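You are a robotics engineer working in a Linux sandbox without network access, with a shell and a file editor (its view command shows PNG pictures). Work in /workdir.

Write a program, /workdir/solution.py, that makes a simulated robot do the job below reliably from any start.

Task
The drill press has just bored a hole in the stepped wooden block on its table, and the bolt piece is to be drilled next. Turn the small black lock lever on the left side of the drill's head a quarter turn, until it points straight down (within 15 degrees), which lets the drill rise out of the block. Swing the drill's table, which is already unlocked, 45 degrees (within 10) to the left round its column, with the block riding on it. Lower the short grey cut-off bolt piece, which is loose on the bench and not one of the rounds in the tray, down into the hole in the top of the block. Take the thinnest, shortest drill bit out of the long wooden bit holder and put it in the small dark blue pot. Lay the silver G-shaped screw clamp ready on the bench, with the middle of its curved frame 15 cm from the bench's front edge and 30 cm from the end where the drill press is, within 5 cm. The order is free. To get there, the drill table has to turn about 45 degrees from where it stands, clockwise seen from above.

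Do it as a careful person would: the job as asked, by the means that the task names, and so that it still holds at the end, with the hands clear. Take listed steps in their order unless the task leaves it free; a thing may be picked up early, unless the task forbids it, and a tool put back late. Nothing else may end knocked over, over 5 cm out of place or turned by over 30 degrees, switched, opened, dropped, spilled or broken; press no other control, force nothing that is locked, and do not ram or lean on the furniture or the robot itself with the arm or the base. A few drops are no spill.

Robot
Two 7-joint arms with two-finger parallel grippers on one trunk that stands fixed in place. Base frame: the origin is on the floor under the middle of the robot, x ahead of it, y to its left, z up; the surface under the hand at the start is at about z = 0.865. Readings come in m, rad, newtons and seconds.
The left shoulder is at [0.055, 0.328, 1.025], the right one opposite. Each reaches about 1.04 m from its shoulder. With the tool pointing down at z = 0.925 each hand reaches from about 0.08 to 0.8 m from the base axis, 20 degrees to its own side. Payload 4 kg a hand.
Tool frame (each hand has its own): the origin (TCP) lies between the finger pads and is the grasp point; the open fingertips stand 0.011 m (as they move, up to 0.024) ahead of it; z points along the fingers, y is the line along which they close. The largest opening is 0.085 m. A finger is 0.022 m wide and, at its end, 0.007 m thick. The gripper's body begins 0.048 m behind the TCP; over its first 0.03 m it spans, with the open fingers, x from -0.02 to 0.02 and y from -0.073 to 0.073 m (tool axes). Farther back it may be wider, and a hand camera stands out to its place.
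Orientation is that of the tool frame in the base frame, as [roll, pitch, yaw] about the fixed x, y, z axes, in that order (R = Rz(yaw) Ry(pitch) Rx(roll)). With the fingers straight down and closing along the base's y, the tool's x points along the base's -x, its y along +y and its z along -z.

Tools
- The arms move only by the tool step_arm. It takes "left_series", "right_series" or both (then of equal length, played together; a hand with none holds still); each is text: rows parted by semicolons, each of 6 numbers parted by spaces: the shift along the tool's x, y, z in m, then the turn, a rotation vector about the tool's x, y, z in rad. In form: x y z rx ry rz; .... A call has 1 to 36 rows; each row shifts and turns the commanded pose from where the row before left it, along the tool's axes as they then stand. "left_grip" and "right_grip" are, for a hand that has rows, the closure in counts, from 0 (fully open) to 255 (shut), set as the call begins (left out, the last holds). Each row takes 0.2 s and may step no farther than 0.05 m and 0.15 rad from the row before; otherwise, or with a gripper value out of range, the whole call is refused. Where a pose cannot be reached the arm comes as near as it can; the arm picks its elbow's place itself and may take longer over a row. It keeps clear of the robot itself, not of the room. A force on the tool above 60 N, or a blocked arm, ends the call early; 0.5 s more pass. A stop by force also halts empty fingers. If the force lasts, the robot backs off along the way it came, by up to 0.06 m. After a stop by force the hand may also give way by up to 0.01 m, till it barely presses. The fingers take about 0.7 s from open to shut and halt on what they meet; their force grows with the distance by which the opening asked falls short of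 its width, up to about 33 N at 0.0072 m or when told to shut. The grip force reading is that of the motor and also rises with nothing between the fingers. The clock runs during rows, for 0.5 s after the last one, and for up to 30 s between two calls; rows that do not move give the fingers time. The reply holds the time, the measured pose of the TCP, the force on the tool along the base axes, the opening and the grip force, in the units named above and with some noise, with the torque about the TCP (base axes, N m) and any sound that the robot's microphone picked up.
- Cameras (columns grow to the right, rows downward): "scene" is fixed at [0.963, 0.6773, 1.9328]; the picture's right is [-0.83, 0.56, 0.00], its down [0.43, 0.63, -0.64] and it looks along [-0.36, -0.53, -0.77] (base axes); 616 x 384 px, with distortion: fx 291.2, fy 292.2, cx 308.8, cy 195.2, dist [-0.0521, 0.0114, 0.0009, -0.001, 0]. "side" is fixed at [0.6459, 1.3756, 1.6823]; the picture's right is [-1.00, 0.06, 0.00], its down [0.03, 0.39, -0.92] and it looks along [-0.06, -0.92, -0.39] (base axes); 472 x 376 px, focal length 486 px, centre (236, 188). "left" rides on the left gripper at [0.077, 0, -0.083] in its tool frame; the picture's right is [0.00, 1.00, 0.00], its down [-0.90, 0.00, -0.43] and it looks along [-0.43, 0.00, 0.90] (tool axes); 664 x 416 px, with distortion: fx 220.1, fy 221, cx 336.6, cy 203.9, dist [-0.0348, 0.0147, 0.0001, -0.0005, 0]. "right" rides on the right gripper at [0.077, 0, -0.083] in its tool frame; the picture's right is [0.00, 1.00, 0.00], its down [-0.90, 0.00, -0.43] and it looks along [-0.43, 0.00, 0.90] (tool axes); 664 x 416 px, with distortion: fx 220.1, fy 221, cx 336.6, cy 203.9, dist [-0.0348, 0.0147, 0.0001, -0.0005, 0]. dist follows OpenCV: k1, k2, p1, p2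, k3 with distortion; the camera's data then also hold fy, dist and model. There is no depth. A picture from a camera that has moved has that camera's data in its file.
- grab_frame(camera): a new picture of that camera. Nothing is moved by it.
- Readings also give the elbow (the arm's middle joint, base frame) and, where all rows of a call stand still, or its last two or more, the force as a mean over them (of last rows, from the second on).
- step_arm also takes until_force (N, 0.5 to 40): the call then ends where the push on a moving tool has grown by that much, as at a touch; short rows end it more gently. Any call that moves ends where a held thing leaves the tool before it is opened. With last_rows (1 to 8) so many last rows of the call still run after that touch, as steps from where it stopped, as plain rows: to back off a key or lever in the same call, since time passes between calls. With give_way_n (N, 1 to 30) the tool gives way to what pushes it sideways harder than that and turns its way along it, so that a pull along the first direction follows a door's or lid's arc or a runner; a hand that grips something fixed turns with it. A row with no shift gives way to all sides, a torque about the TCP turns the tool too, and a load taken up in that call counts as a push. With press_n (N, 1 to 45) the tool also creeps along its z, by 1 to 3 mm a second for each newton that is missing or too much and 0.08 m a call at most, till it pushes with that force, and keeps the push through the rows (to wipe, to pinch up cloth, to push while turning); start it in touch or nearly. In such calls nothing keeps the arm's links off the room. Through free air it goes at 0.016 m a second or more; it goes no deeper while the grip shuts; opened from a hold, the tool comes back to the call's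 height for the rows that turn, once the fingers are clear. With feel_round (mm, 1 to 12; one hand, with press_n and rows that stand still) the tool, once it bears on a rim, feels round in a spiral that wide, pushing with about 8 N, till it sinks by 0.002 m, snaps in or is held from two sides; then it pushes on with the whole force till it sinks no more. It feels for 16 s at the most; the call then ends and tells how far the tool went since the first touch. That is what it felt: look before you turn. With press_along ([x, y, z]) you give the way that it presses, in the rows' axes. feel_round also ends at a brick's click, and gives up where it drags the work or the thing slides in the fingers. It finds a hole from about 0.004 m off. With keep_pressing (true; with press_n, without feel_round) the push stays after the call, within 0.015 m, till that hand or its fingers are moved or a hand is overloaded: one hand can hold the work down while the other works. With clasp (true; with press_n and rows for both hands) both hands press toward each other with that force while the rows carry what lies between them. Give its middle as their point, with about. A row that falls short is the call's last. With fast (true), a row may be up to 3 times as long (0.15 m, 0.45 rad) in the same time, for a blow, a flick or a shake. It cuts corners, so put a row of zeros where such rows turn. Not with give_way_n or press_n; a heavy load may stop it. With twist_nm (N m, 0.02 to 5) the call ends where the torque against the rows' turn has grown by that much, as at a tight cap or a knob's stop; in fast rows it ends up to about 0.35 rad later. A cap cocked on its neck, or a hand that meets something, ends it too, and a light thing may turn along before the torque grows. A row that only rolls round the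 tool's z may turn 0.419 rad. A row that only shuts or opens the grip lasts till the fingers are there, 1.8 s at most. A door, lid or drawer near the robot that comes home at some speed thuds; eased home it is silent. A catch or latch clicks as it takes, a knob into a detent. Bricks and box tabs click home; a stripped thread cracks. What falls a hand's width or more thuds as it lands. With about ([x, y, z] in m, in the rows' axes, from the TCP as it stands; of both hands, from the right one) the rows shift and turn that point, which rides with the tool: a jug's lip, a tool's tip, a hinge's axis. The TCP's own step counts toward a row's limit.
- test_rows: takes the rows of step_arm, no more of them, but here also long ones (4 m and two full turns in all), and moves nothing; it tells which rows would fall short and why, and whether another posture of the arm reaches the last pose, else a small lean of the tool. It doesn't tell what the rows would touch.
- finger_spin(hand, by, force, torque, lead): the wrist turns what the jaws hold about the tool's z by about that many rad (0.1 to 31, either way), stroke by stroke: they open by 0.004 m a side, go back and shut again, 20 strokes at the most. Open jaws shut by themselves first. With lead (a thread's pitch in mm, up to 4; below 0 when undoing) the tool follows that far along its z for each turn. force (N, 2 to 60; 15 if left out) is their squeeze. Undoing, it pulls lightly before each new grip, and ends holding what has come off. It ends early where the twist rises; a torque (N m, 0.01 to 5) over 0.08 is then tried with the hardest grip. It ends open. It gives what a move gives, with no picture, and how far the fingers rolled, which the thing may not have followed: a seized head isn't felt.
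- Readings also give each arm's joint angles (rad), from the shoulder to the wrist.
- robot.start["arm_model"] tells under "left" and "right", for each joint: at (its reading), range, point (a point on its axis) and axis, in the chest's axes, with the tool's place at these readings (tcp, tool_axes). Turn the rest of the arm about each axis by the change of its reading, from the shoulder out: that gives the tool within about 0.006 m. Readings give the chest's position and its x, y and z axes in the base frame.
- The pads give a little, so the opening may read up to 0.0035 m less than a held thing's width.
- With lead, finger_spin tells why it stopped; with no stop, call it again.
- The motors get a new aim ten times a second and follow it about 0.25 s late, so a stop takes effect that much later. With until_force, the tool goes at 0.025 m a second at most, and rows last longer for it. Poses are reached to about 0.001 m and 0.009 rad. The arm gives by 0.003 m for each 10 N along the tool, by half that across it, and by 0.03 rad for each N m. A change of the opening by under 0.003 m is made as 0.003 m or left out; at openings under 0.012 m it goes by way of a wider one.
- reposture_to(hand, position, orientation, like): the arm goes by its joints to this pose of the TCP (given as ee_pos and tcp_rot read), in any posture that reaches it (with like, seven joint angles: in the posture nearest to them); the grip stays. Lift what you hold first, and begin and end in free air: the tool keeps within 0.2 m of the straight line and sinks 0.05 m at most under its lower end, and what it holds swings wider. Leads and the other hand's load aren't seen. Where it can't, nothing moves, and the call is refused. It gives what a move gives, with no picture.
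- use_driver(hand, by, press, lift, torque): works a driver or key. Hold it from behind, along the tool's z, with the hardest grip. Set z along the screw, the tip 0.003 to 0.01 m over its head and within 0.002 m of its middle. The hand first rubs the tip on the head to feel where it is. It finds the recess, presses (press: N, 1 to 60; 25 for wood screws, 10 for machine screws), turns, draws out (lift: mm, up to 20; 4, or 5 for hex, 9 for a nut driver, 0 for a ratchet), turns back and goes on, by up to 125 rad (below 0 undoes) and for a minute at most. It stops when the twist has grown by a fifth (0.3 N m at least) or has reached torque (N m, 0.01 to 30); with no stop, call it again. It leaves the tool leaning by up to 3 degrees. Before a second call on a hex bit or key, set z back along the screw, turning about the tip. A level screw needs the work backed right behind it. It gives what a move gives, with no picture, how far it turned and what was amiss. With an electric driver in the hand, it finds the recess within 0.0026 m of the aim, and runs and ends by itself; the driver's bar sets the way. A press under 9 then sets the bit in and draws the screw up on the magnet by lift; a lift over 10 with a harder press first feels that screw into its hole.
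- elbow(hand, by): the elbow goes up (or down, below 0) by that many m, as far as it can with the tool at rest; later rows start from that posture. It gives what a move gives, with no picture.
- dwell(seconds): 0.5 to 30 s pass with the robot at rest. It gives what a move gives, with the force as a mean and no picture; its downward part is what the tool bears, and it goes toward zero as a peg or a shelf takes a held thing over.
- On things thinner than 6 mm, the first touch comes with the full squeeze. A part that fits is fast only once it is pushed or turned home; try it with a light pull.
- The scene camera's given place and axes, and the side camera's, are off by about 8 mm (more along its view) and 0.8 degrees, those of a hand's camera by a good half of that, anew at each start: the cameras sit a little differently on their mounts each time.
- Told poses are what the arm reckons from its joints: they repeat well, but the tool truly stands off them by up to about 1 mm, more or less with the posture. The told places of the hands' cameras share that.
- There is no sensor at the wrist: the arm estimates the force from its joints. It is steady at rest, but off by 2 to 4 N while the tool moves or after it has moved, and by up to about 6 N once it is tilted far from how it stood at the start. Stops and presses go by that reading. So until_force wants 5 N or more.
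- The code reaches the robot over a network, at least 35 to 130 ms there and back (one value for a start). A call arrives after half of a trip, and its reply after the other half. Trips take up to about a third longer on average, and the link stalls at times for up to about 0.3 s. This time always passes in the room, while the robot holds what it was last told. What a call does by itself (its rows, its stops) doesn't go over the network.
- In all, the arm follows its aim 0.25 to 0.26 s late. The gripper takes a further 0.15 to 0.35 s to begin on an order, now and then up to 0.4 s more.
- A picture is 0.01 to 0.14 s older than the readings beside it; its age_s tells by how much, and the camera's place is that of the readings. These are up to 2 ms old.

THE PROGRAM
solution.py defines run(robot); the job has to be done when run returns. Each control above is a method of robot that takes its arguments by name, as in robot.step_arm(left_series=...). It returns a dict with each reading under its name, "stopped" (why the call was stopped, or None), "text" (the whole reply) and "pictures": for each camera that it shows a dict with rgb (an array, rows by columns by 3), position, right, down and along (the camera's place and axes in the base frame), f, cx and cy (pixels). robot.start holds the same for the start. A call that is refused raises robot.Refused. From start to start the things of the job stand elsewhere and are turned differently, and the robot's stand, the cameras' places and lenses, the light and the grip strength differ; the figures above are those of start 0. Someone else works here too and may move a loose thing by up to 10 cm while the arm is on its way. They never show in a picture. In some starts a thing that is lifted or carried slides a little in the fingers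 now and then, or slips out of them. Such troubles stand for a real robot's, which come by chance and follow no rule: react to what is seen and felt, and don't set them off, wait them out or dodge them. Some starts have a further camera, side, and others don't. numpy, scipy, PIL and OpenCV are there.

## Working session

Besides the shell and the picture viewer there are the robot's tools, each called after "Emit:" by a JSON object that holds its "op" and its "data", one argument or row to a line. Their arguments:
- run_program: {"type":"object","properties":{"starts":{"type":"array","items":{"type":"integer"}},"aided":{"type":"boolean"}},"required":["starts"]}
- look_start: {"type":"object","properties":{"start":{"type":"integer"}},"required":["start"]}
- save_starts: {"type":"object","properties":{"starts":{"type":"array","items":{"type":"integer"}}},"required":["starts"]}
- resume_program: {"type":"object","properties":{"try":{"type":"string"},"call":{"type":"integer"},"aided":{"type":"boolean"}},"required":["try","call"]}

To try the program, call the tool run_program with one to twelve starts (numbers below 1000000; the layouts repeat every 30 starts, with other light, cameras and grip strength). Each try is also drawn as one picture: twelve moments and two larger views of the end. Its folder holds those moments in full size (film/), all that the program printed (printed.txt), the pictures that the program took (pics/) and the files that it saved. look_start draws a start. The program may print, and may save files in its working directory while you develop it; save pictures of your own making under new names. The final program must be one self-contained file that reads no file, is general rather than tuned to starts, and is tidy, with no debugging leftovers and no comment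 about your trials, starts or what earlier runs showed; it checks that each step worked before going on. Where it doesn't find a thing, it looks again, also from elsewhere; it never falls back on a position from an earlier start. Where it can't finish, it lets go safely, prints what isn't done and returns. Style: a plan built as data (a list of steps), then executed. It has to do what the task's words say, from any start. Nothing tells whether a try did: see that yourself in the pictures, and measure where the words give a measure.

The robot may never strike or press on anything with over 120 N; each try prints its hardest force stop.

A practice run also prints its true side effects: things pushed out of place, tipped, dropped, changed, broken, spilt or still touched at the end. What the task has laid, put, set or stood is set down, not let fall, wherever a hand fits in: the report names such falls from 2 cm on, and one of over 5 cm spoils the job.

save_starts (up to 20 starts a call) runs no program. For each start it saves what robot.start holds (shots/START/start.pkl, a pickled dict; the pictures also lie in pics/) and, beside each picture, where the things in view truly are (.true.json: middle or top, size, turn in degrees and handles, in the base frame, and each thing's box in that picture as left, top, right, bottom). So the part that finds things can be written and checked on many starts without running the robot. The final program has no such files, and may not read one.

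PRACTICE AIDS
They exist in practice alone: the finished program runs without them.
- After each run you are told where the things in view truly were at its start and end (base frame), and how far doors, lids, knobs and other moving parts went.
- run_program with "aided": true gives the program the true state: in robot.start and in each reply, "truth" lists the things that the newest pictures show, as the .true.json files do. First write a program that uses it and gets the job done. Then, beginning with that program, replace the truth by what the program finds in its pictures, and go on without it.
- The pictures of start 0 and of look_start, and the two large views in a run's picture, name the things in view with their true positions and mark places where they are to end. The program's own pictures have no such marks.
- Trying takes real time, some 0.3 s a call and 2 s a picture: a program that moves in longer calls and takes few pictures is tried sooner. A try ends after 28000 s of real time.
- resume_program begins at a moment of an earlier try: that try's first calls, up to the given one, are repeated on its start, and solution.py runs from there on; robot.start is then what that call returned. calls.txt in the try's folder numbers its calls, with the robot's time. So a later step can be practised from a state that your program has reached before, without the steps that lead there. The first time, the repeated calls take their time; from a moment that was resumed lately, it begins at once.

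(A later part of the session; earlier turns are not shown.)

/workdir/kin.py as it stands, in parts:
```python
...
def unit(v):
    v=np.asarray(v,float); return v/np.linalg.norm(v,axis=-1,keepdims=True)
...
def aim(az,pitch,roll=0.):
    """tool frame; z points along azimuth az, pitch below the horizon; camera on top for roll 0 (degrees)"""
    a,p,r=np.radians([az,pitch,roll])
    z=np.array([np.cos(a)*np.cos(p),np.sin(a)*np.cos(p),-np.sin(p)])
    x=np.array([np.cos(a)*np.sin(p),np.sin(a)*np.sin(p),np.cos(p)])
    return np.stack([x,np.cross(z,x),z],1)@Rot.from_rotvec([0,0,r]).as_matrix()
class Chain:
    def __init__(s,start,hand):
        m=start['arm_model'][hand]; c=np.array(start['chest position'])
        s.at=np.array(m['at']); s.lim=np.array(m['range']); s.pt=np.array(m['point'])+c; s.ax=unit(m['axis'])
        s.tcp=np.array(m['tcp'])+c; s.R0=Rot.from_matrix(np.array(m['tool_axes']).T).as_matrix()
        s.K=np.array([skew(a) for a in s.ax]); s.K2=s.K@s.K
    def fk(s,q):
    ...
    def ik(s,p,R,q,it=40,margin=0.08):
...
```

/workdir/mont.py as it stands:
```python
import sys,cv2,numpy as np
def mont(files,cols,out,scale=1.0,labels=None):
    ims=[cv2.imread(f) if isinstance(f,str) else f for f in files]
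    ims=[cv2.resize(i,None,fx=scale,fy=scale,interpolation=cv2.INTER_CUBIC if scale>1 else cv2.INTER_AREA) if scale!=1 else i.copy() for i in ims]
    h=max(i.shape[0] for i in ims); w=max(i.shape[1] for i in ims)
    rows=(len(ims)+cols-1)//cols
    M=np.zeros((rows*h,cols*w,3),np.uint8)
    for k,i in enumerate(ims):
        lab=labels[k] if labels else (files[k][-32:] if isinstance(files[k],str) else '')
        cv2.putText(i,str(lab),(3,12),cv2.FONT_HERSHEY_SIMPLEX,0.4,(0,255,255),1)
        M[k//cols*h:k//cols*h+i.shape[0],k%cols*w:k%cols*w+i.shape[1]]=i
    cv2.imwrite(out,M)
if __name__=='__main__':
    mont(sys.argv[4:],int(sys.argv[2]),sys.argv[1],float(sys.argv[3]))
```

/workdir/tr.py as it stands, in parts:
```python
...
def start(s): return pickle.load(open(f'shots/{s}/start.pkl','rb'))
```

```bash
cd /workdir; cat > dev.py <<'E'
import numpy as np, json, pickle
from kin import *
CAMP=np.array([0.077,0,-0.083])
def view(cam,target):
    d=np.array(target,float)-cam; az=np.degrees(np.arctan2(d[1],d[0])); pit=np.degrees(np.arctan2(-d[2],np.hypot(*d[:2])))
    R=aim(az,pit-25.5); return np.array(cam)-R@CAMP,R
class Dev:
    def __init__(s,robot):
        s.robot=robot; s.r=robot.start
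        st=pickle.load(open('/workdir/shots/0/start.pkl','rb')) if 'arm_model' not in robot.start else robot.start
        s.ch={h:Chain(st,h) for h in('left','right')}; s.rng=np.random.default_rng(0)
    def q(s,h): return np.array(s.r[h+'_joint angles'])
    def pose(s,h): return np.array(s.r[h+'_ee_pos']),Rot.from_euler('xyz',s.r[h+'_tcp_rot']).as_matrix()
    def log(s,tag,h):
        r=s.r; print(tag,h,'t',r['t'],r['stopped'],r[h+'_ee_pos'],'F',r[h+'_force'],'w',r[h+'_grip_width'],r[h+'_finger_force'],'q',r[h+'_joint angles'],{k:v for k,v in r.items() if not k.startswith(('left_','right_','chest')) and k not in('t','stopped','text','pictures','truth')})
    def goto(s,h,p,R):
        q0=s.q(h); Q,e=s.ch[h].ik(np.array(p),R,np.vstack([q0,q0+s.rng.normal(0,0.8,(200,7))]))
        P=s.ch[h].fk(Q)[0]
        c=np.abs(Q-q0).sum(1)*0.3+1e3*(e>1e-3)-5*P[:,3,2]; i=c.argmin()
        if e[i]>1e-3: print('unreachable',p); return
        try: s.r=s.robot.reposture_to(hand=h,position=list(map(float,p)),orientation=Rot.from_matrix(R).as_euler('xyz').tolist(),like=Q[i].tolist())
        except s.robot.Refused as x: print('refused',x); return
        s.log('goto',h); print('   want',Q[i].round(3))
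    def path(s,h,poses,grip=None,ds=0.04,da=0.13,**kw):
        p0,R0=s.pose(h); rows=[]
        for p,R in poses:
            p=np.array(p,float); R=R0 if R is None else R; w=Rot.from_matrix(R0.T@R).as_rotvec()
            n=int(max(np.linalg.norm(p-p0)/ds,np.linalg.norm(w)/da))+1
            for k in range(n):
                Rk=R0@Rot.from_rotvec(w*k/n).as_matrix(); rows.append(np.r_[Rk.T@(p-p0)/n,w/n])
            p0,R0=p,R
        for i in range(0,len(rows),36):
            a={h+'_series':';'.join(' '.join('%.5f'%v for v in r) for r in rows[i:i+36])}
            if grip is not None: a[h+'_grip']=grip
            s.r=s.robot.step_arm(**a,**kw); s.log('line',h)
            if s.r['stopped']: break
    def line(s,h,p,R=None,**kw): s.path(h,[(p,R)],**kw)
    def grip(s,h,g):
        s.r=s.robot.step_arm(**{h+'_series':'0 0 0 0 0 0',h+'_grip':g}); s.log('grip',h)
    def pic(s,c): return s.robot.grab_frame(camera=c)['pictures'][c]
E
cat > solution.py <<'E'
import sys; sys.path.insert(0,'/workdir')
from dev import *
def run(robot):
    d=Dev(robot); L='left'; Rr='right'
    d.goto(Rr,[0.35,-0.4,1.2],aim(20,40)); d.pic(Rr)
    d.goto(L,*view([0.5,0.3,1.3],[0.62,0.3,0.865])); d.pic(L)
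    d.line(L,*view([0.65,0.33,1.15],[0.9,0.33,0.9])); d.pic(L)
    d.line(L,*view([0.76,0.42,1.05],[0.91,0.42,0.9])); d.pic(L)
    d.line(L,*view([0.72,0.15,1.15],[0.85,0.05,0.9])); d.pic(L)
    d.line(L,*view([0.52,0.08,1.12],[0.56,0.06,0.865])); d.pic(L)
    d.line(L,*view([0.53,0.0,1.2],[0.68,-0.3,1.05])); d.pic(L)
    d.line(L,*view([0.55,-0.05,1.33],[0.63,-0.26,1.25])); d.pic(L)
    d.line(L,*view([0.5,0.15,1.25],[0.7,0.0,1.0]))
    d.line(Rr,*view([0.35,-0.25,1.25],[0.48,0.15,1.2])); d.pic(Rr); d.pic('side'); d.pic('scene')
    d.line(Rr,*view([0.4,-0.28,1.33],[0.6,-0.28,1.25])); d.pic(Rr)
    d.line(Rr,*view([0.42,-0.3,1.12],[0.65,-0.3,1.0])); d.pic(Rr)
E
```

```text
(no output)
```

Emit:
{"op": "run_program", "data": {
  "starts": [0]
}}

```text
start 0: the program ran to its end; ended at 37 s after 25 calls; force stops 0; side effects: none; picture: runs/004_start0/film.png
truly, at the start (base frame, m): quill lock lever middle [0.61, -0.253, 1.272], turned to 90.0 degrees (shut 0.0, open 90.0); drill table middle [0.676, -0.297, 0.978], turned to 0.0 degrees (shut 0.0, open 60.0); cut-off bolt piece middle [0.656, -0.183, 0.878], turned -9.0 degrees; holding block bore top [0.652, -0.311, 1.009], turned -90.0 degrees; 3 mm drill bit middle [0.91, 0.436, 0.903], turned 30.0 degrees; dip pot middle [0.851, 0.048, 0.89], turned 48.0 degrees; rusty screw clamp middle [0.547, 0.077, 0.877], turned -91.0 degrees; workbench top [0.65, 0.54, 0.865], turned -90.0 degrees; chuck sleeve middle [0.652, -0.311, 1.155], turned to 0.0 degrees (shut -290.0, open 700.0); 9.5 mm drill bit middle [0.652, -0.311, 1.089], turned -90.0 degrees; chuck collar middle [0.652, -0.311, 1.179], turned to -0.0 degrees (shut 0.0, open 360.0); vice screw middle [0.57, 0.369, 0.908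], turned to -0.0 degrees (shut -4200.0, open 3540.0); quill middle [0.652, -0.311, 1.256], slid to -0.0 (shut -0.036, open 0.014); split holding block middle [0.652, -0.305, 1.01], turned -90.0 degrees; vice jaw middle [0.57, 0.46, 0.897], slid to -0.0 (shut -0.035, open 0.03); drill vice middle [0.57, 0.447, 0.893], turned -90.0 degrees
truly, at the end (base frame, m): quill lock lever middle [0.61, -0.253, 1.272], turned to 90.0 degrees (shut 0.0, open 90.0); drill table middle [0.676, -0.297, 0.978], turned to 0.0 degrees (shut 0.0, open 60.0); holding block bore top [0.652, -0.311, 1.009], turned -90.0 degrees; dip pot middle [0.851, 0.048, 0.89], turned 48.0 degrees; rusty screw clamp middle [0.547, 0.077, 0.877], turned -91.0 degrees; workbench top [0.65, 0.54, 0.865], turned -90.0 degrees; start button middle [0.589, -0.297, 1.289], slid to -0.0 (shut 0.0, open 0.004); speed dial middle [0.582, -0.317, 1.319], turned to -0.0 degrees (shut 0.0, open 220.0); stop button middle [0.592, -0.335, 1.289], slid to -0.0 (shut 0.0, open 0.004); clamp pad middle [0.51, 0.067, 0.877], slid to 0.0 (shut -0.034, open 0.058); chuck collar middle [0.652, -0.311, 1.179], turned to -0.0 degrees (shut 0.0, open 360.0); quill middle [0.652, -0.311, 1.256], slid to -0.0 (shut -0.036, open 0.014); chuck sleeve middle [0.652, -0.311, 1.155], turned to 0.0 degrees (shut -290.0, open 700.0); clamp screw middle [0.508, -0.028, 0.878], turned to 0.0 degrees (shut -6120.0, open 10440.0); 9.5 mm drill bit middle [0.652, -0.311, 1.089], turned -90.0 degrees; steel round middle [0.69, 0.023, 0.874], turned 25.0 degrees
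truly, parts that move: quill lock lever turns from 0 (shut) to 90 (open) degrees: 90 at the start, 90 to 90 on the way, 90 at the end; drill table turns from 0 (shut) to 60 (open) degrees: 0 at the start, 0 to 0 on the way, 0 at the end; chuck sleeve turns from -290 (shut) to 700 (open) degrees: 0 at the start, 0 to 0 on the way, 0 at the end; chuck collar turns from 0 (shut) to 360 (open) degrees: -0 at the start, -0 to -0 on the way, -0 at the end; vice screw turns from -4200 (shut) to 3540 (open) degrees: -0 at the start, -0 to -0 on the way, -0 at the end; quill slides from -36 (shut) to 14 (open) mm: -0 at the start, -0 to -0 on the way, -0 at the end; vice jaw slides from -35 (shut) to 30 (open) mm: -0 at the start, -0 to -0 on the way, -0 at the end; feed handle turns from -122 (shut) to 48 (open) degrees: -0 at the start, -0 to -0 on the way, -0 at the end
3001, 1.1869] F [-0.8, -0.6, 0.1] w 0.0851 0.0 q [-1.841, 0.302, -2.257, 1.792, 0.593, 0.913, -0.579] {}
   want [-1.899  0.284 -2.285  1.794  0.557  0.896 -0.539]
line left t 16.5 None [0.7026, 0.3299, 1.05] F [-0.7, 1.1, 0.2] w 0.0851 0.1 q [-0.707, 0.661, -1.023, 2.087, 2.635, 0.773, -2.279] {"left joints allow a turn about the tool's z of": [5.934, -2.793]}
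line left t 18.1 None [0.8126, 0.4205, 0.9496] F [-1.0, 0.1, -0.7] w 0.0851 0.1 q [-0.742, 1.056, -0.937, 1.756, 2.922, 0.656, -2.183] {"left joints allow a turn about the tool's z of": [5.585, -2.793]}
line left t 20.3 None [0.7453, 0.1312, 1.0409] F [-0.6, -0.5, 0.0] w 0.0851 0.1 q [-0.398, 0.693, -0.789, 1.611, 2.611, -0.108, -2.012] {"left joints allow a turn about the tool's z of": [5.411, -1.745]}
line left t 22.6 None [0.5064, 0.0864, 1.007] F [-1.0, 0.1, -0.4] w 0.0851 0.1 q [0.866, 0.169, 0.408, 2.026, 2.962, -0.339, -3.009] {"left joints allow a turn about the tool's z of": [6.109, -1.047]}
line left t 26.8 None [0.5672, -0.0774, 1.1242] F [-0.2, 1.0, -1.4] w 0.0851 0.1 q [-0.435, 1.356, -1.637, 1.991, 3.021, 0.461, -1.676] {"left joints allow a turn about the tool's z of": [4.712, -2.967]}
line left t 29.0 None [0.5841, -0.1342, 1.2617] F [-1.6, 1.0, -2.2] w 0.0851 0.1 q [-0.307, 1.211, -1.758, 1.663, 2.616, 0.211, -1.398] {"left joints allow a turn about the tool's z of": [4.887, -2.967]}
line left t 31.8 None [0.5407, 0.1181, 1.151] F [-0.4, 0.3, -1.6] w 0.0851 0.1 q [-1.014, 0.744, -1.852, 2.194, 2.107, 0.513, -1.536] {"left joints allow a turn about the tool's z of": [5.585, -1.92]}
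line right t 34.5 None [0.381, -0.1515, 1.2044] F [2.4, 1.5, -0.4] w 0.0851 0.0 q [2.079, -0.553, 2.375, 2.487, -1.501, 1.548, 2.887] {"right joints allow a turn about the tool's z of": [5.934, -0.175]}
line right t 36.4 None [0.3952, -0.1673, 1.2109] F [2.2, 2.0, -0.5] w 0.0851 0.0 q [2.498, -0.34, 3.053, 2.527, -1.552, 1.857, 2.836] {'right hand out of reach, approached as far as the arm can': 'row 2 (row 2: joint 3, 4 at its end (1 is at the shoulder); short by 0.014 m and 0.105 rad)', "right joints allow a turn about the tool's z of": [5.76, -0.175]}
line right t 37.2 None [0.3975, -0.1696, 1.209] F [2.1, 1.6, -0.6] w 0.0851 0.0 q [2.491, -0.337, 3.054, 2.532, -1.559, 1.848, 2.836] {'right hand out of reach, approached as far as the arm can': 'row 1 (row 1: joint 3, 4 at its end (1 is at the shoulder); short by 0.023 m and 0.122 rad)', "right joints allow a turn about the tool's z of": [5.76, -0.175]}
```

```bash
cd /workdir; ls runs/004_start0/pics/*.png; python3 mont.py v/a.png 3 1 $(ls runs/004_start0/pics/*.png | grep -v /000_)
```

```text
runs/004_start0/pics/000_left.png
runs/004_start0/pics/000_right.png
runs/004_start0/pics/000_scene.png
runs/004_start0/pics/000_side.png
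runs/004_start0/pics/003_right.png
runs/004_start0/pics/006_left.png
runs/004_start0/pics/008_left.png
runs/004_start0/pics/011_left.png
runs/004_start0/pics/013_left.png
runs/004_start0/pics/015_left.png
runs/004_start0/pics/018_left.png
runs/004_start0/pics/020_left.png
runs/004_start0/pics/024_right.png
runs/004_start0/pics/025_side.png
runs/004_start0/pics/026_scene.png
runs/004_start0/pics/028_right.png
runs/004_start0/pics/030_right.png
```

View /workdir/v/a.png

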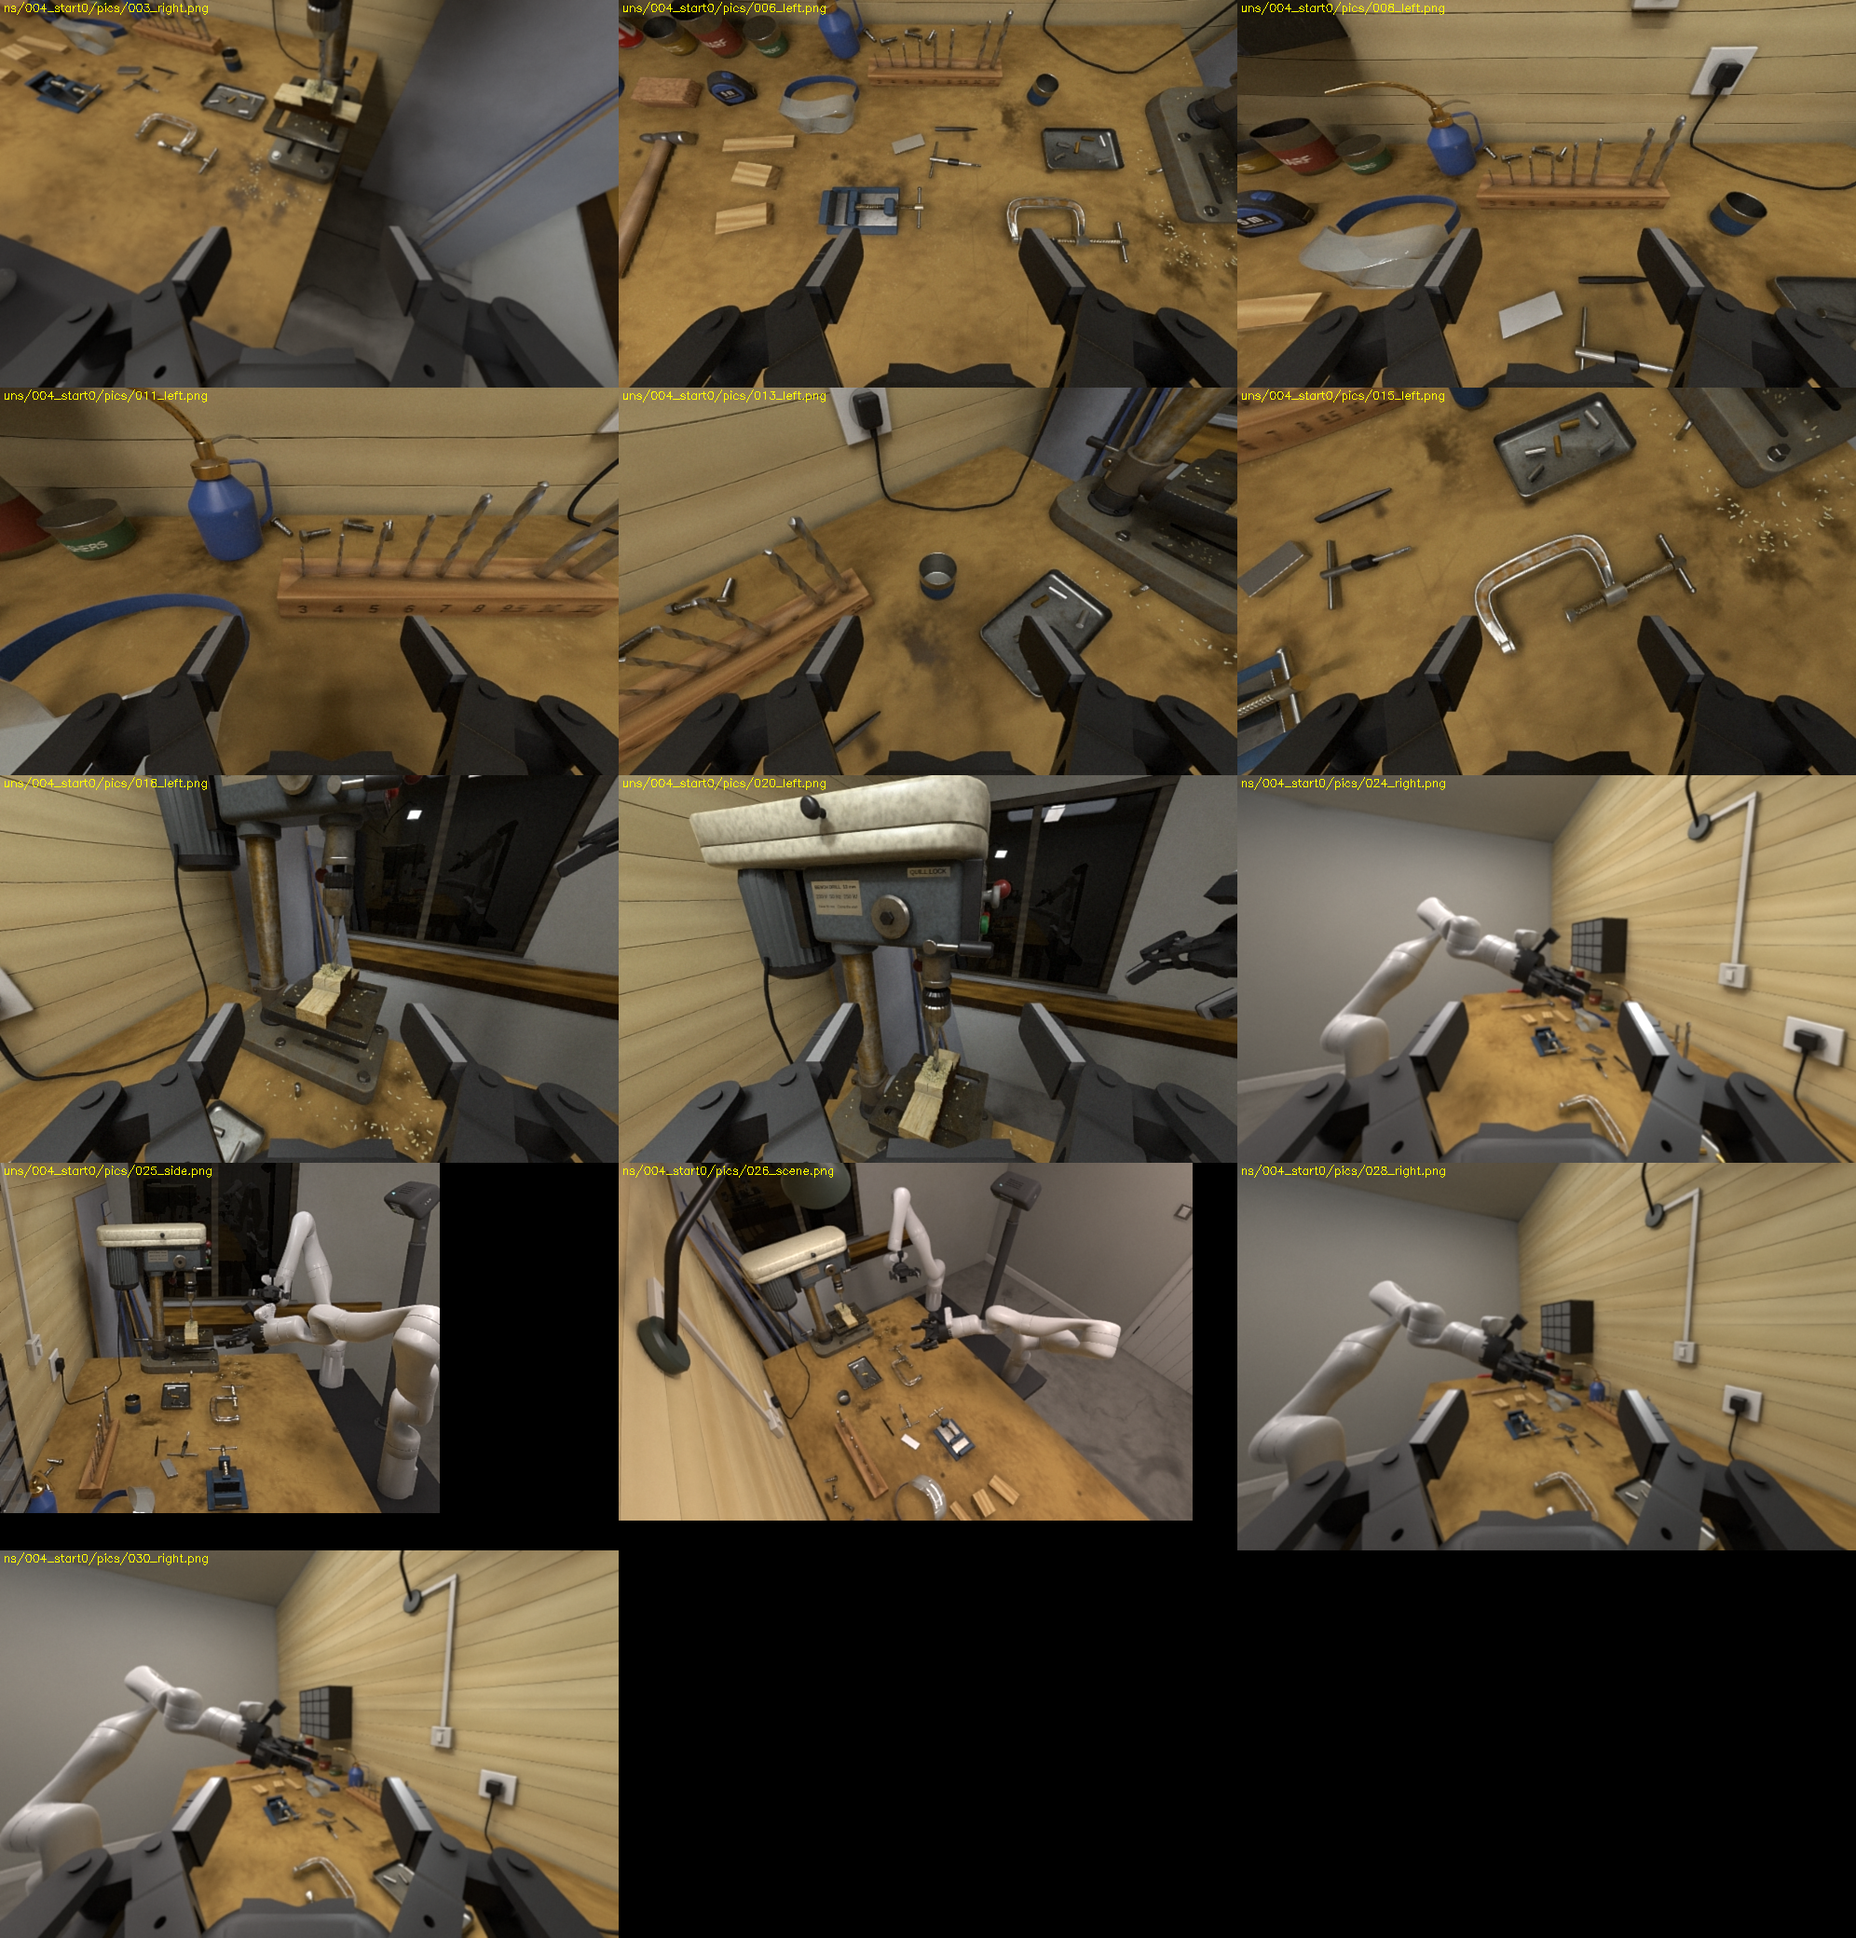

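```bash
cd /workdir; cat > zoom.py <<'E'
import sys,cv2
from mont import mont
# zoom.py out cols scale file:x0,y0,x1,y1 ...
ims=[];lab=[]
for a in sys.argv[4:]:
    f,b=a.split(':'); x0,y0,x1,y1=map(int,b.split(',')); ims.append(cv2.imread(f)[y0:y1,x0:x1]); lab.append(f[-14:]+' '+b)
mont(ims,int(sys.argv[2]),sys.argv[1],float(sys.argv[3]),lab)
E
P=runs/004_start0/pics; python3 zoom.py v/a.png 2 4 $P/020_left.png:230,80,450,260 $P/018_left.png:230,170,450,350 $P/024_right.png:160,110,400,290 $P/011_left.png:270,90,490,270; grep -A1 goto runs/004_start0/printed.txt | cut -c1-220
```

```text
goto right t 5.1 None [0.3501, -0.4003, 1.2] F [1.7, 4.1, -3.2] w 0.0851 0.0 q [1.447, 0.401, 2.925, 2.0, -0.929, 1.754, 1.778] {}
   want [ 1.539  0.389  2.974  2.001 -0.917  1.715  1.755]
goto left t 11.7 None [0.496, 0.3001, 1.1869] F [-0.8, -0.6, 0.1] w 0.0851 0.0 q [-1.841, 0.302, -2.257, 1.792, 0.593, 0.913, -0.579] {}
   want [-1.899  0.284 -2.285  1.794  0.557  0.896 -0.539]
```

View /workdir/v/a.png

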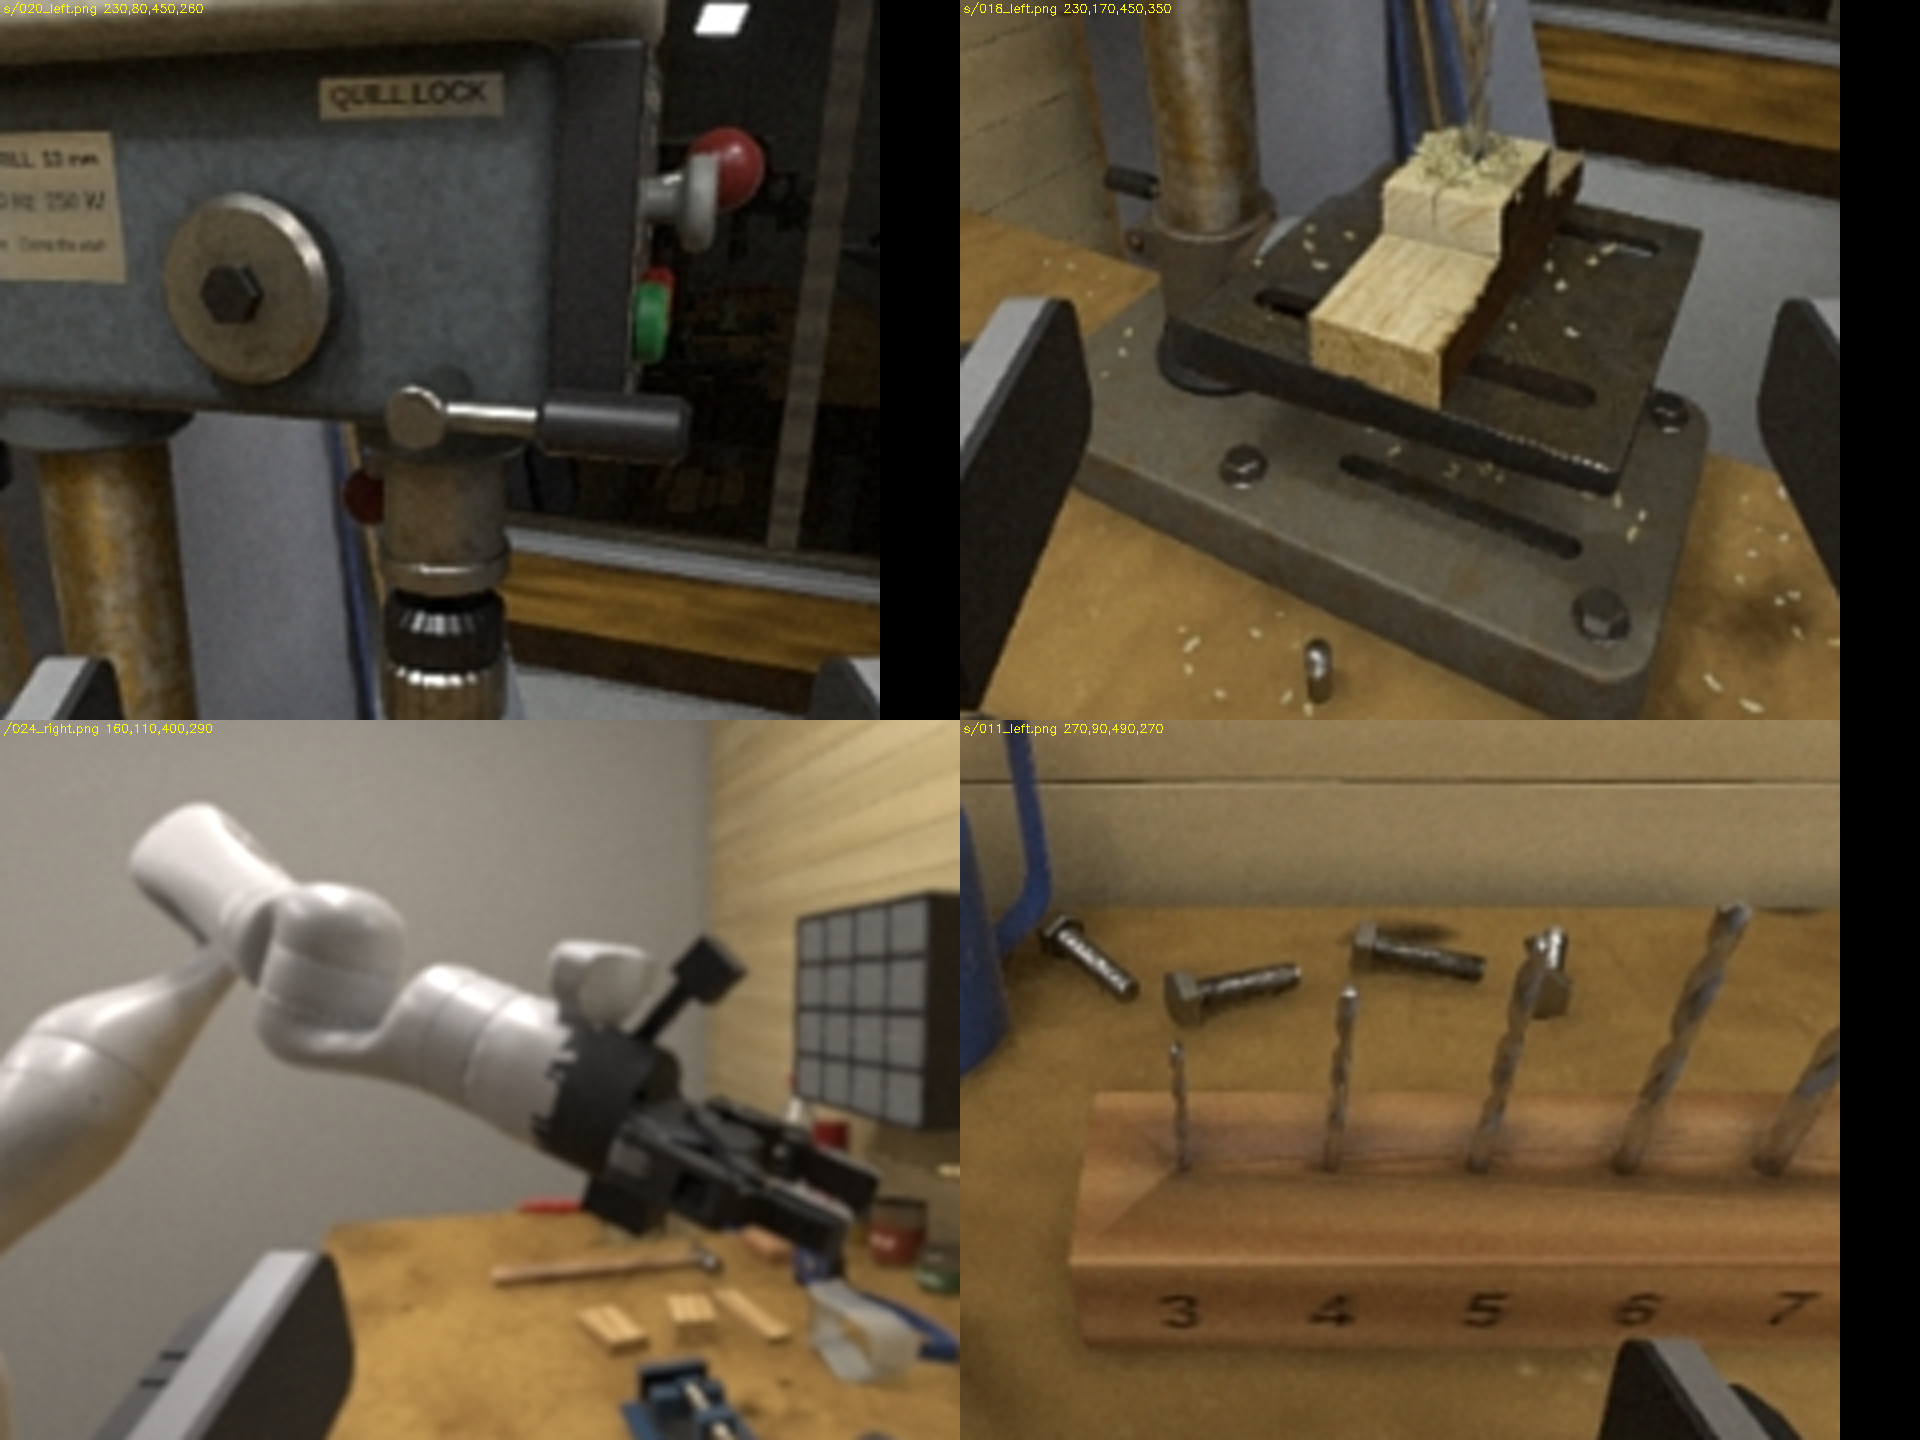

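```bash
cd /workdir; cat >> dev.py <<'E'
    def trace(s,h,name):
        with open('trace.txt','a') as f: f.write(json.dumps([name,h,s.r[h+'_ee_pos'],s.r[h+'_tcp_rot'],s.r[h+'_joint angles']])+'\n')
    def goq(s,h,p,R,seed):
        Q,e=s.ch[h].ik(np.array(p),R,np.array(seed,float))
        if e[0]>1e-3: print('unreachable',p,e)
        try: s.r=s.robot.reposture_to(hand=h,position=list(map(float,p)),orientation=Rot.from_matrix(R).as_euler('xyz').tolist(),like=Q[0].tolist())
        except s.robot.Refused as x: print('refused',x); return
        s.log('goq',h); print('   want',Q[0].round(3))
E
cat > solution.py <<'E'
import sys; sys.path.insert(0,'/workdir')
from dev import *
def run(robot):
    d=Dev(robot); L='left'; Rr='right'
    d.line(Rr,[0.42,-0.12,1.05]); d.grip(Rr,230)
    d.goq(L,*view([0.42,0.15,1.16],[0.42,-0.12,1.1]),[-0.4,1.0,-1.2,2.0,0,0.5,1.0]); d.pic(L)
    d.grip(Rr,0); d.pic(L)
    d.line(Rr,[0.42,-0.12,1.05],d.pose(Rr)[1]@Rot.from_rotvec([0,0,1.5708]).as_matrix()); d.pic(L)
    d.grip(Rr,255); d.pic(L)
    d.line(Rr,[0.3,-0.4,1.1])
    d.trace(L,'a')
    for k in range(3):
        d.r=robot.step_arm(left_series=';'.join(['0 0 0 0 0 0']*5)); d.trace(L,'still')
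    for p,R in [view([0.55,0.0,1.3],[0.63,-0.26,1.25]),view([0.66,-0.02,1.32],[0.66,-0.26,1.22]),view([0.66,-0.02,1.18],[0.66,-0.3,1.0]),view([0.48,-0.12,1.2],[0.66,-0.3,1.0]),view([0.48,-0.12,1.36],[0.62,-0.28,1.27])]:
        p0,R0=d.pose(L); w=Rot.from_matrix(R0.T@R).as_rotvec()
        for k in range(1,4): d.line(L,p0+(p-p0)*k/3,R0@Rot.from_rotvec(w*k/3).as_matrix()); d.trace(L,'m')
        d.pic(L)
    R=aim(-60,10); piv=np.array([0.634,-0.249,1.272]); ex=unit([-1,-0.08,0]); ez=np.array([0,0,1.])
    def tip(a):
        a=np.radians(a); u=ex*np.cos(a)-ez*np.sin(a); n=ez*np.cos(a)+ex*np.sin(a)
        return piv+u*0.046+n*0.019-R[:,2]*0.014
    d.line(L,tip(0)+[0,0,0.012]-R[:,2]*0.06,R,grip=255); d.pic(L)
    d.line(L,tip(0)+[0,0,0.012]); d.pic(L)
    for a in (0,15,30,45,60,75,85,90,95): d.line(L,tip(a),ds=0.006); print(a,tip(a))
    d.pic(L)
    d.line(L,tip(80)-R[:,2]*0.06)
    d.line(L,*view([0.55,-0.05,1.27],[0.63,-0.26,1.2]),grip=0); d.pic(L)
E
```

```text
(no output)
```

Emit:
{"op": "run_program", "data": {
  "starts": [0]
}}

```text
start 0: the program ran to its end; ended at 56 s after 64 calls; force stops 0; side effects: none; picture: runs/005_start0/film.png
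truly, at the start (base frame, m): quill lock lever middle [0.61, -0.253, 1.272], turned to 90.0 degrees (shut 0.0, open 90.0); drill table middle [0.676, -0.297, 0.978], turned to 0.0 degrees (shut 0.0, open 60.0); cut-off bolt piece middle [0.656, -0.183, 0.878], turned -9.0 degrees; holding block bore top [0.652, -0.311, 1.009], turned -90.0 degrees; 3 mm drill bit middle [0.91, 0.436, 0.903], turned 30.0 degrees; dip pot middle [0.851, 0.048, 0.89], turned 48.0 degrees; rusty screw clamp middle [0.547, 0.077, 0.877], turned -91.0 degrees; workbench top [0.65, 0.54, 0.865], turned -90.0 degrees; chuck sleeve middle [0.652, -0.311, 1.155], turned to 0.0 degrees (shut -290.0, open 700.0); 9.5 mm drill bit middle [0.652, -0.311, 1.089], turned -90.0 degrees; chuck collar middle [0.652, -0.311, 1.179], turned to -0.0 degrees (shut 0.0, open 360.0); vice screw middle [0.57, 0.369, 0.908], turned to -0.0 degrees (shut -4200.0, open 3540.0); quill middle [0.652, -0.311, 1.256], slid to -0.0 (shut -0.036, open 0.014); split holding block middle [0.652, -0.305, 1.01], turned -90.0 degrees; vice jaw middle [0.57, 0.46, 0.897], slid to -0.0 (shut -0.035, open 0.03); drill vice middle [0.57, 0.447, 0.893], turned -90.0 degrees
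truly, at the end (base frame, m): quill lock lever middle [0.61, -0.253, 1.272], turned to 90.0 degrees (shut 0.0, open 90.0); drill table middle [0.676, -0.297, 0.978], turned to 0.0 degrees (shut 0.0, open 60.0); cut-off bolt piece middle [0.656, -0.183, 0.878], turned -9.0 degrees; holding block bore top [0.652, -0.311, 1.009], turned -90.0 degrees; dip pot middle [0.851, 0.048, 0.89], turned 48.0 degrees; rusty screw clamp middle [0.547, 0.077, 0.877], turned -91.0 degrees; workbench top [0.65, 0.54, 0.865], turned -90.0 degrees; clamp pad middle [0.51, 0.067, 0.877], slid to 0.0 (shut -0.034, open 0.058); clamp screw middle [0.508, -0.028, 0.878], turned to 0.0 degrees (shut -6120.0, open 10440.0); steel round middle [0.69, 0.023, 0.874], turned 25.0 degrees; 9.5 mm drill bit middle [0.652, -0.311, 1.089], turned -90.0 degrees; chuck sleeve middle [0.652, -0.311, 1.155], turned to 0.0 degrees (shut -290.0, open 700.0); vice screw middle [0.57, 0.369, 0.908], turned to -0.0 degrees (shut -4200.0, open 3540.0); chuck collar middle [0.652, -0.311, 1.179], turned to -0.0 degrees (shut 0.0, open 360.0); split holding block middle [0.652, -0.305, 1.01], turned -90.0 degrees; steel round middle [0.719, 0.009, 0.874], turned -15.0 degrees
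truly, parts that move: quill lock lever turns from 0 (shut) to 90 (open) degrees: 90 at the start, 90 to 90 on the way, 90 at the end; drill table turns from 0 (shut) to 60 (open) degrees: 0 at the start, 0 to 0 on the way, 0 at the end; chuck sleeve turns from -290 (shut) to 700 (open) degrees: 0 at the start, 0 to 0 on the way, 0 at the end; chuck collar turns from 0 (shut) to 360 (open) degrees: -0 at the start, -0 to -0 on the way, -0 at the end; vice screw turns from -4200 (shut) to 3540 (open) degrees: -0 at the start, -0 to -0 on the way, -0 at the end; quill slides from -36 (shut) to 14 (open) mm: -0 at the start, -0 to -0 on the way, -0 at the end; vice jaw slides from -35 (shut) to 30 (open) mm: -0 at the start, -0 to -0 on the way, -0 at the end; clamp screw turns from -6120 (shut) to 10440 (open) degrees: 0 at the start, 0 to 0 on the way, 0 at the end
613, -1.649, 1.386, -1.107, 2.049, -3.06] {'left hand out of reach, approached as far as the arm can': 'row 2 (row 2: joint 6, 7 at its end (1 is at the shoulder); short by 0.008 m and 0.0 rad)', "left joints allow a turn about the tool's z of": [6.283, 0.0]}
85 [ 0.60424253 -0.23888895  1.23026208]
line left t 50.6 None [0.4525, 0.1167, 1.1401] F [-2.0, 0.3, -0.7] w 0.0 27.3 q [-2.279, -0.616, -1.651, 1.379, -1.115, 2.047, -3.072] {'left hand out of reach, approached as far as the arm can': 'row 2 (row 2: joint 6, 7 at its end (1 is at the shoulder); short by 0.008 m and 0.0 rad)', "left joints allow a turn about the tool's z of": [6.283, 0.0]}
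line left t 51.6 None [0.4543, 0.1127, 1.1393] F [-1.7, 0.2, -0.9] w 0.0 26.1 q [-2.267, -0.628, -1.628, 1.381, -1.134, 2.051, -3.061] {'left hand out of reach, approached as far as the arm can': 'row 2 (row 2: joint 6, 7 at its end (1 is at the shoulder); short by 0.008 m and 0.0 rad)', "left joints allow a turn about the tool's z of": [6.283, 0.0]}
90 [ 0.60816686 -0.238575    1.22843107]
line left t 52.5 None [0.4561, 0.1084, 1.139] F [-1.4, 1.5, -0.7] w 0.0 27.3 q [-2.26, -0.628, -1.628, 1.384, -1.145, 2.042, -3.063] {'left hand out of reach, approached as far as the arm can': 'row 2 (row 2: joint 6, 7 at its end (1 is at the shoulder); short by 0.008 m and 0.0 rad)', "left joints allow a turn about the tool's z of": [6.283, 0.0]}
line left t 53.5 None [0.4572, 0.1038, 1.1384] F [-1.5, 1.6, -0.3] w 0.0 26.7 q [-2.257, -0.644, -1.618, 1.375, -1.161, 2.054, -3.063] {'left hand out of reach, approached as far as the arm can': 'row 2 (row 2: joint 6, 7 at its end (1 is at the shoulder); short by 0.008 m and 0.0 rad)', "left joints allow a turn about the tool's z of": [6.283, 0.0]}
95 [ 0.61223532 -0.23824952  1.22695016]
line left t 54.3 None [0.4583, 0.1018, 1.1383] F [-1.6, 1.8, 0.1] w 0.0 26.7 q [-2.253, -0.644, -1.618, 1.381, -1.168, 2.047, -3.061] {'left hand out of reach, approached as far as the arm can': 'row 1 (row 1: joint 6, 7 at its end (1 is at the shoulder); short by 0.035 m and 0.0 rad)', "left joints allow a turn about the tool's z of": [6.283, 0.0]}
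line left t 55.5 None [0.4577, 0.1011, 1.1381] F [-1.7, 1.8, 0.2] w 0.0851 0.1 q [-2.25, -0.644, -1.616, 1.382, -1.168, 2.047, -3.061] {'left hand out of reach, approached as far as the arm can': 'row 1 (row 1: joint 6, 7 at its end (1 is at the shoulder); short by 0.019 m and 0.122 rad)', "left joints allow a turn about the tool's z of": [6.283, 0.0]}
```

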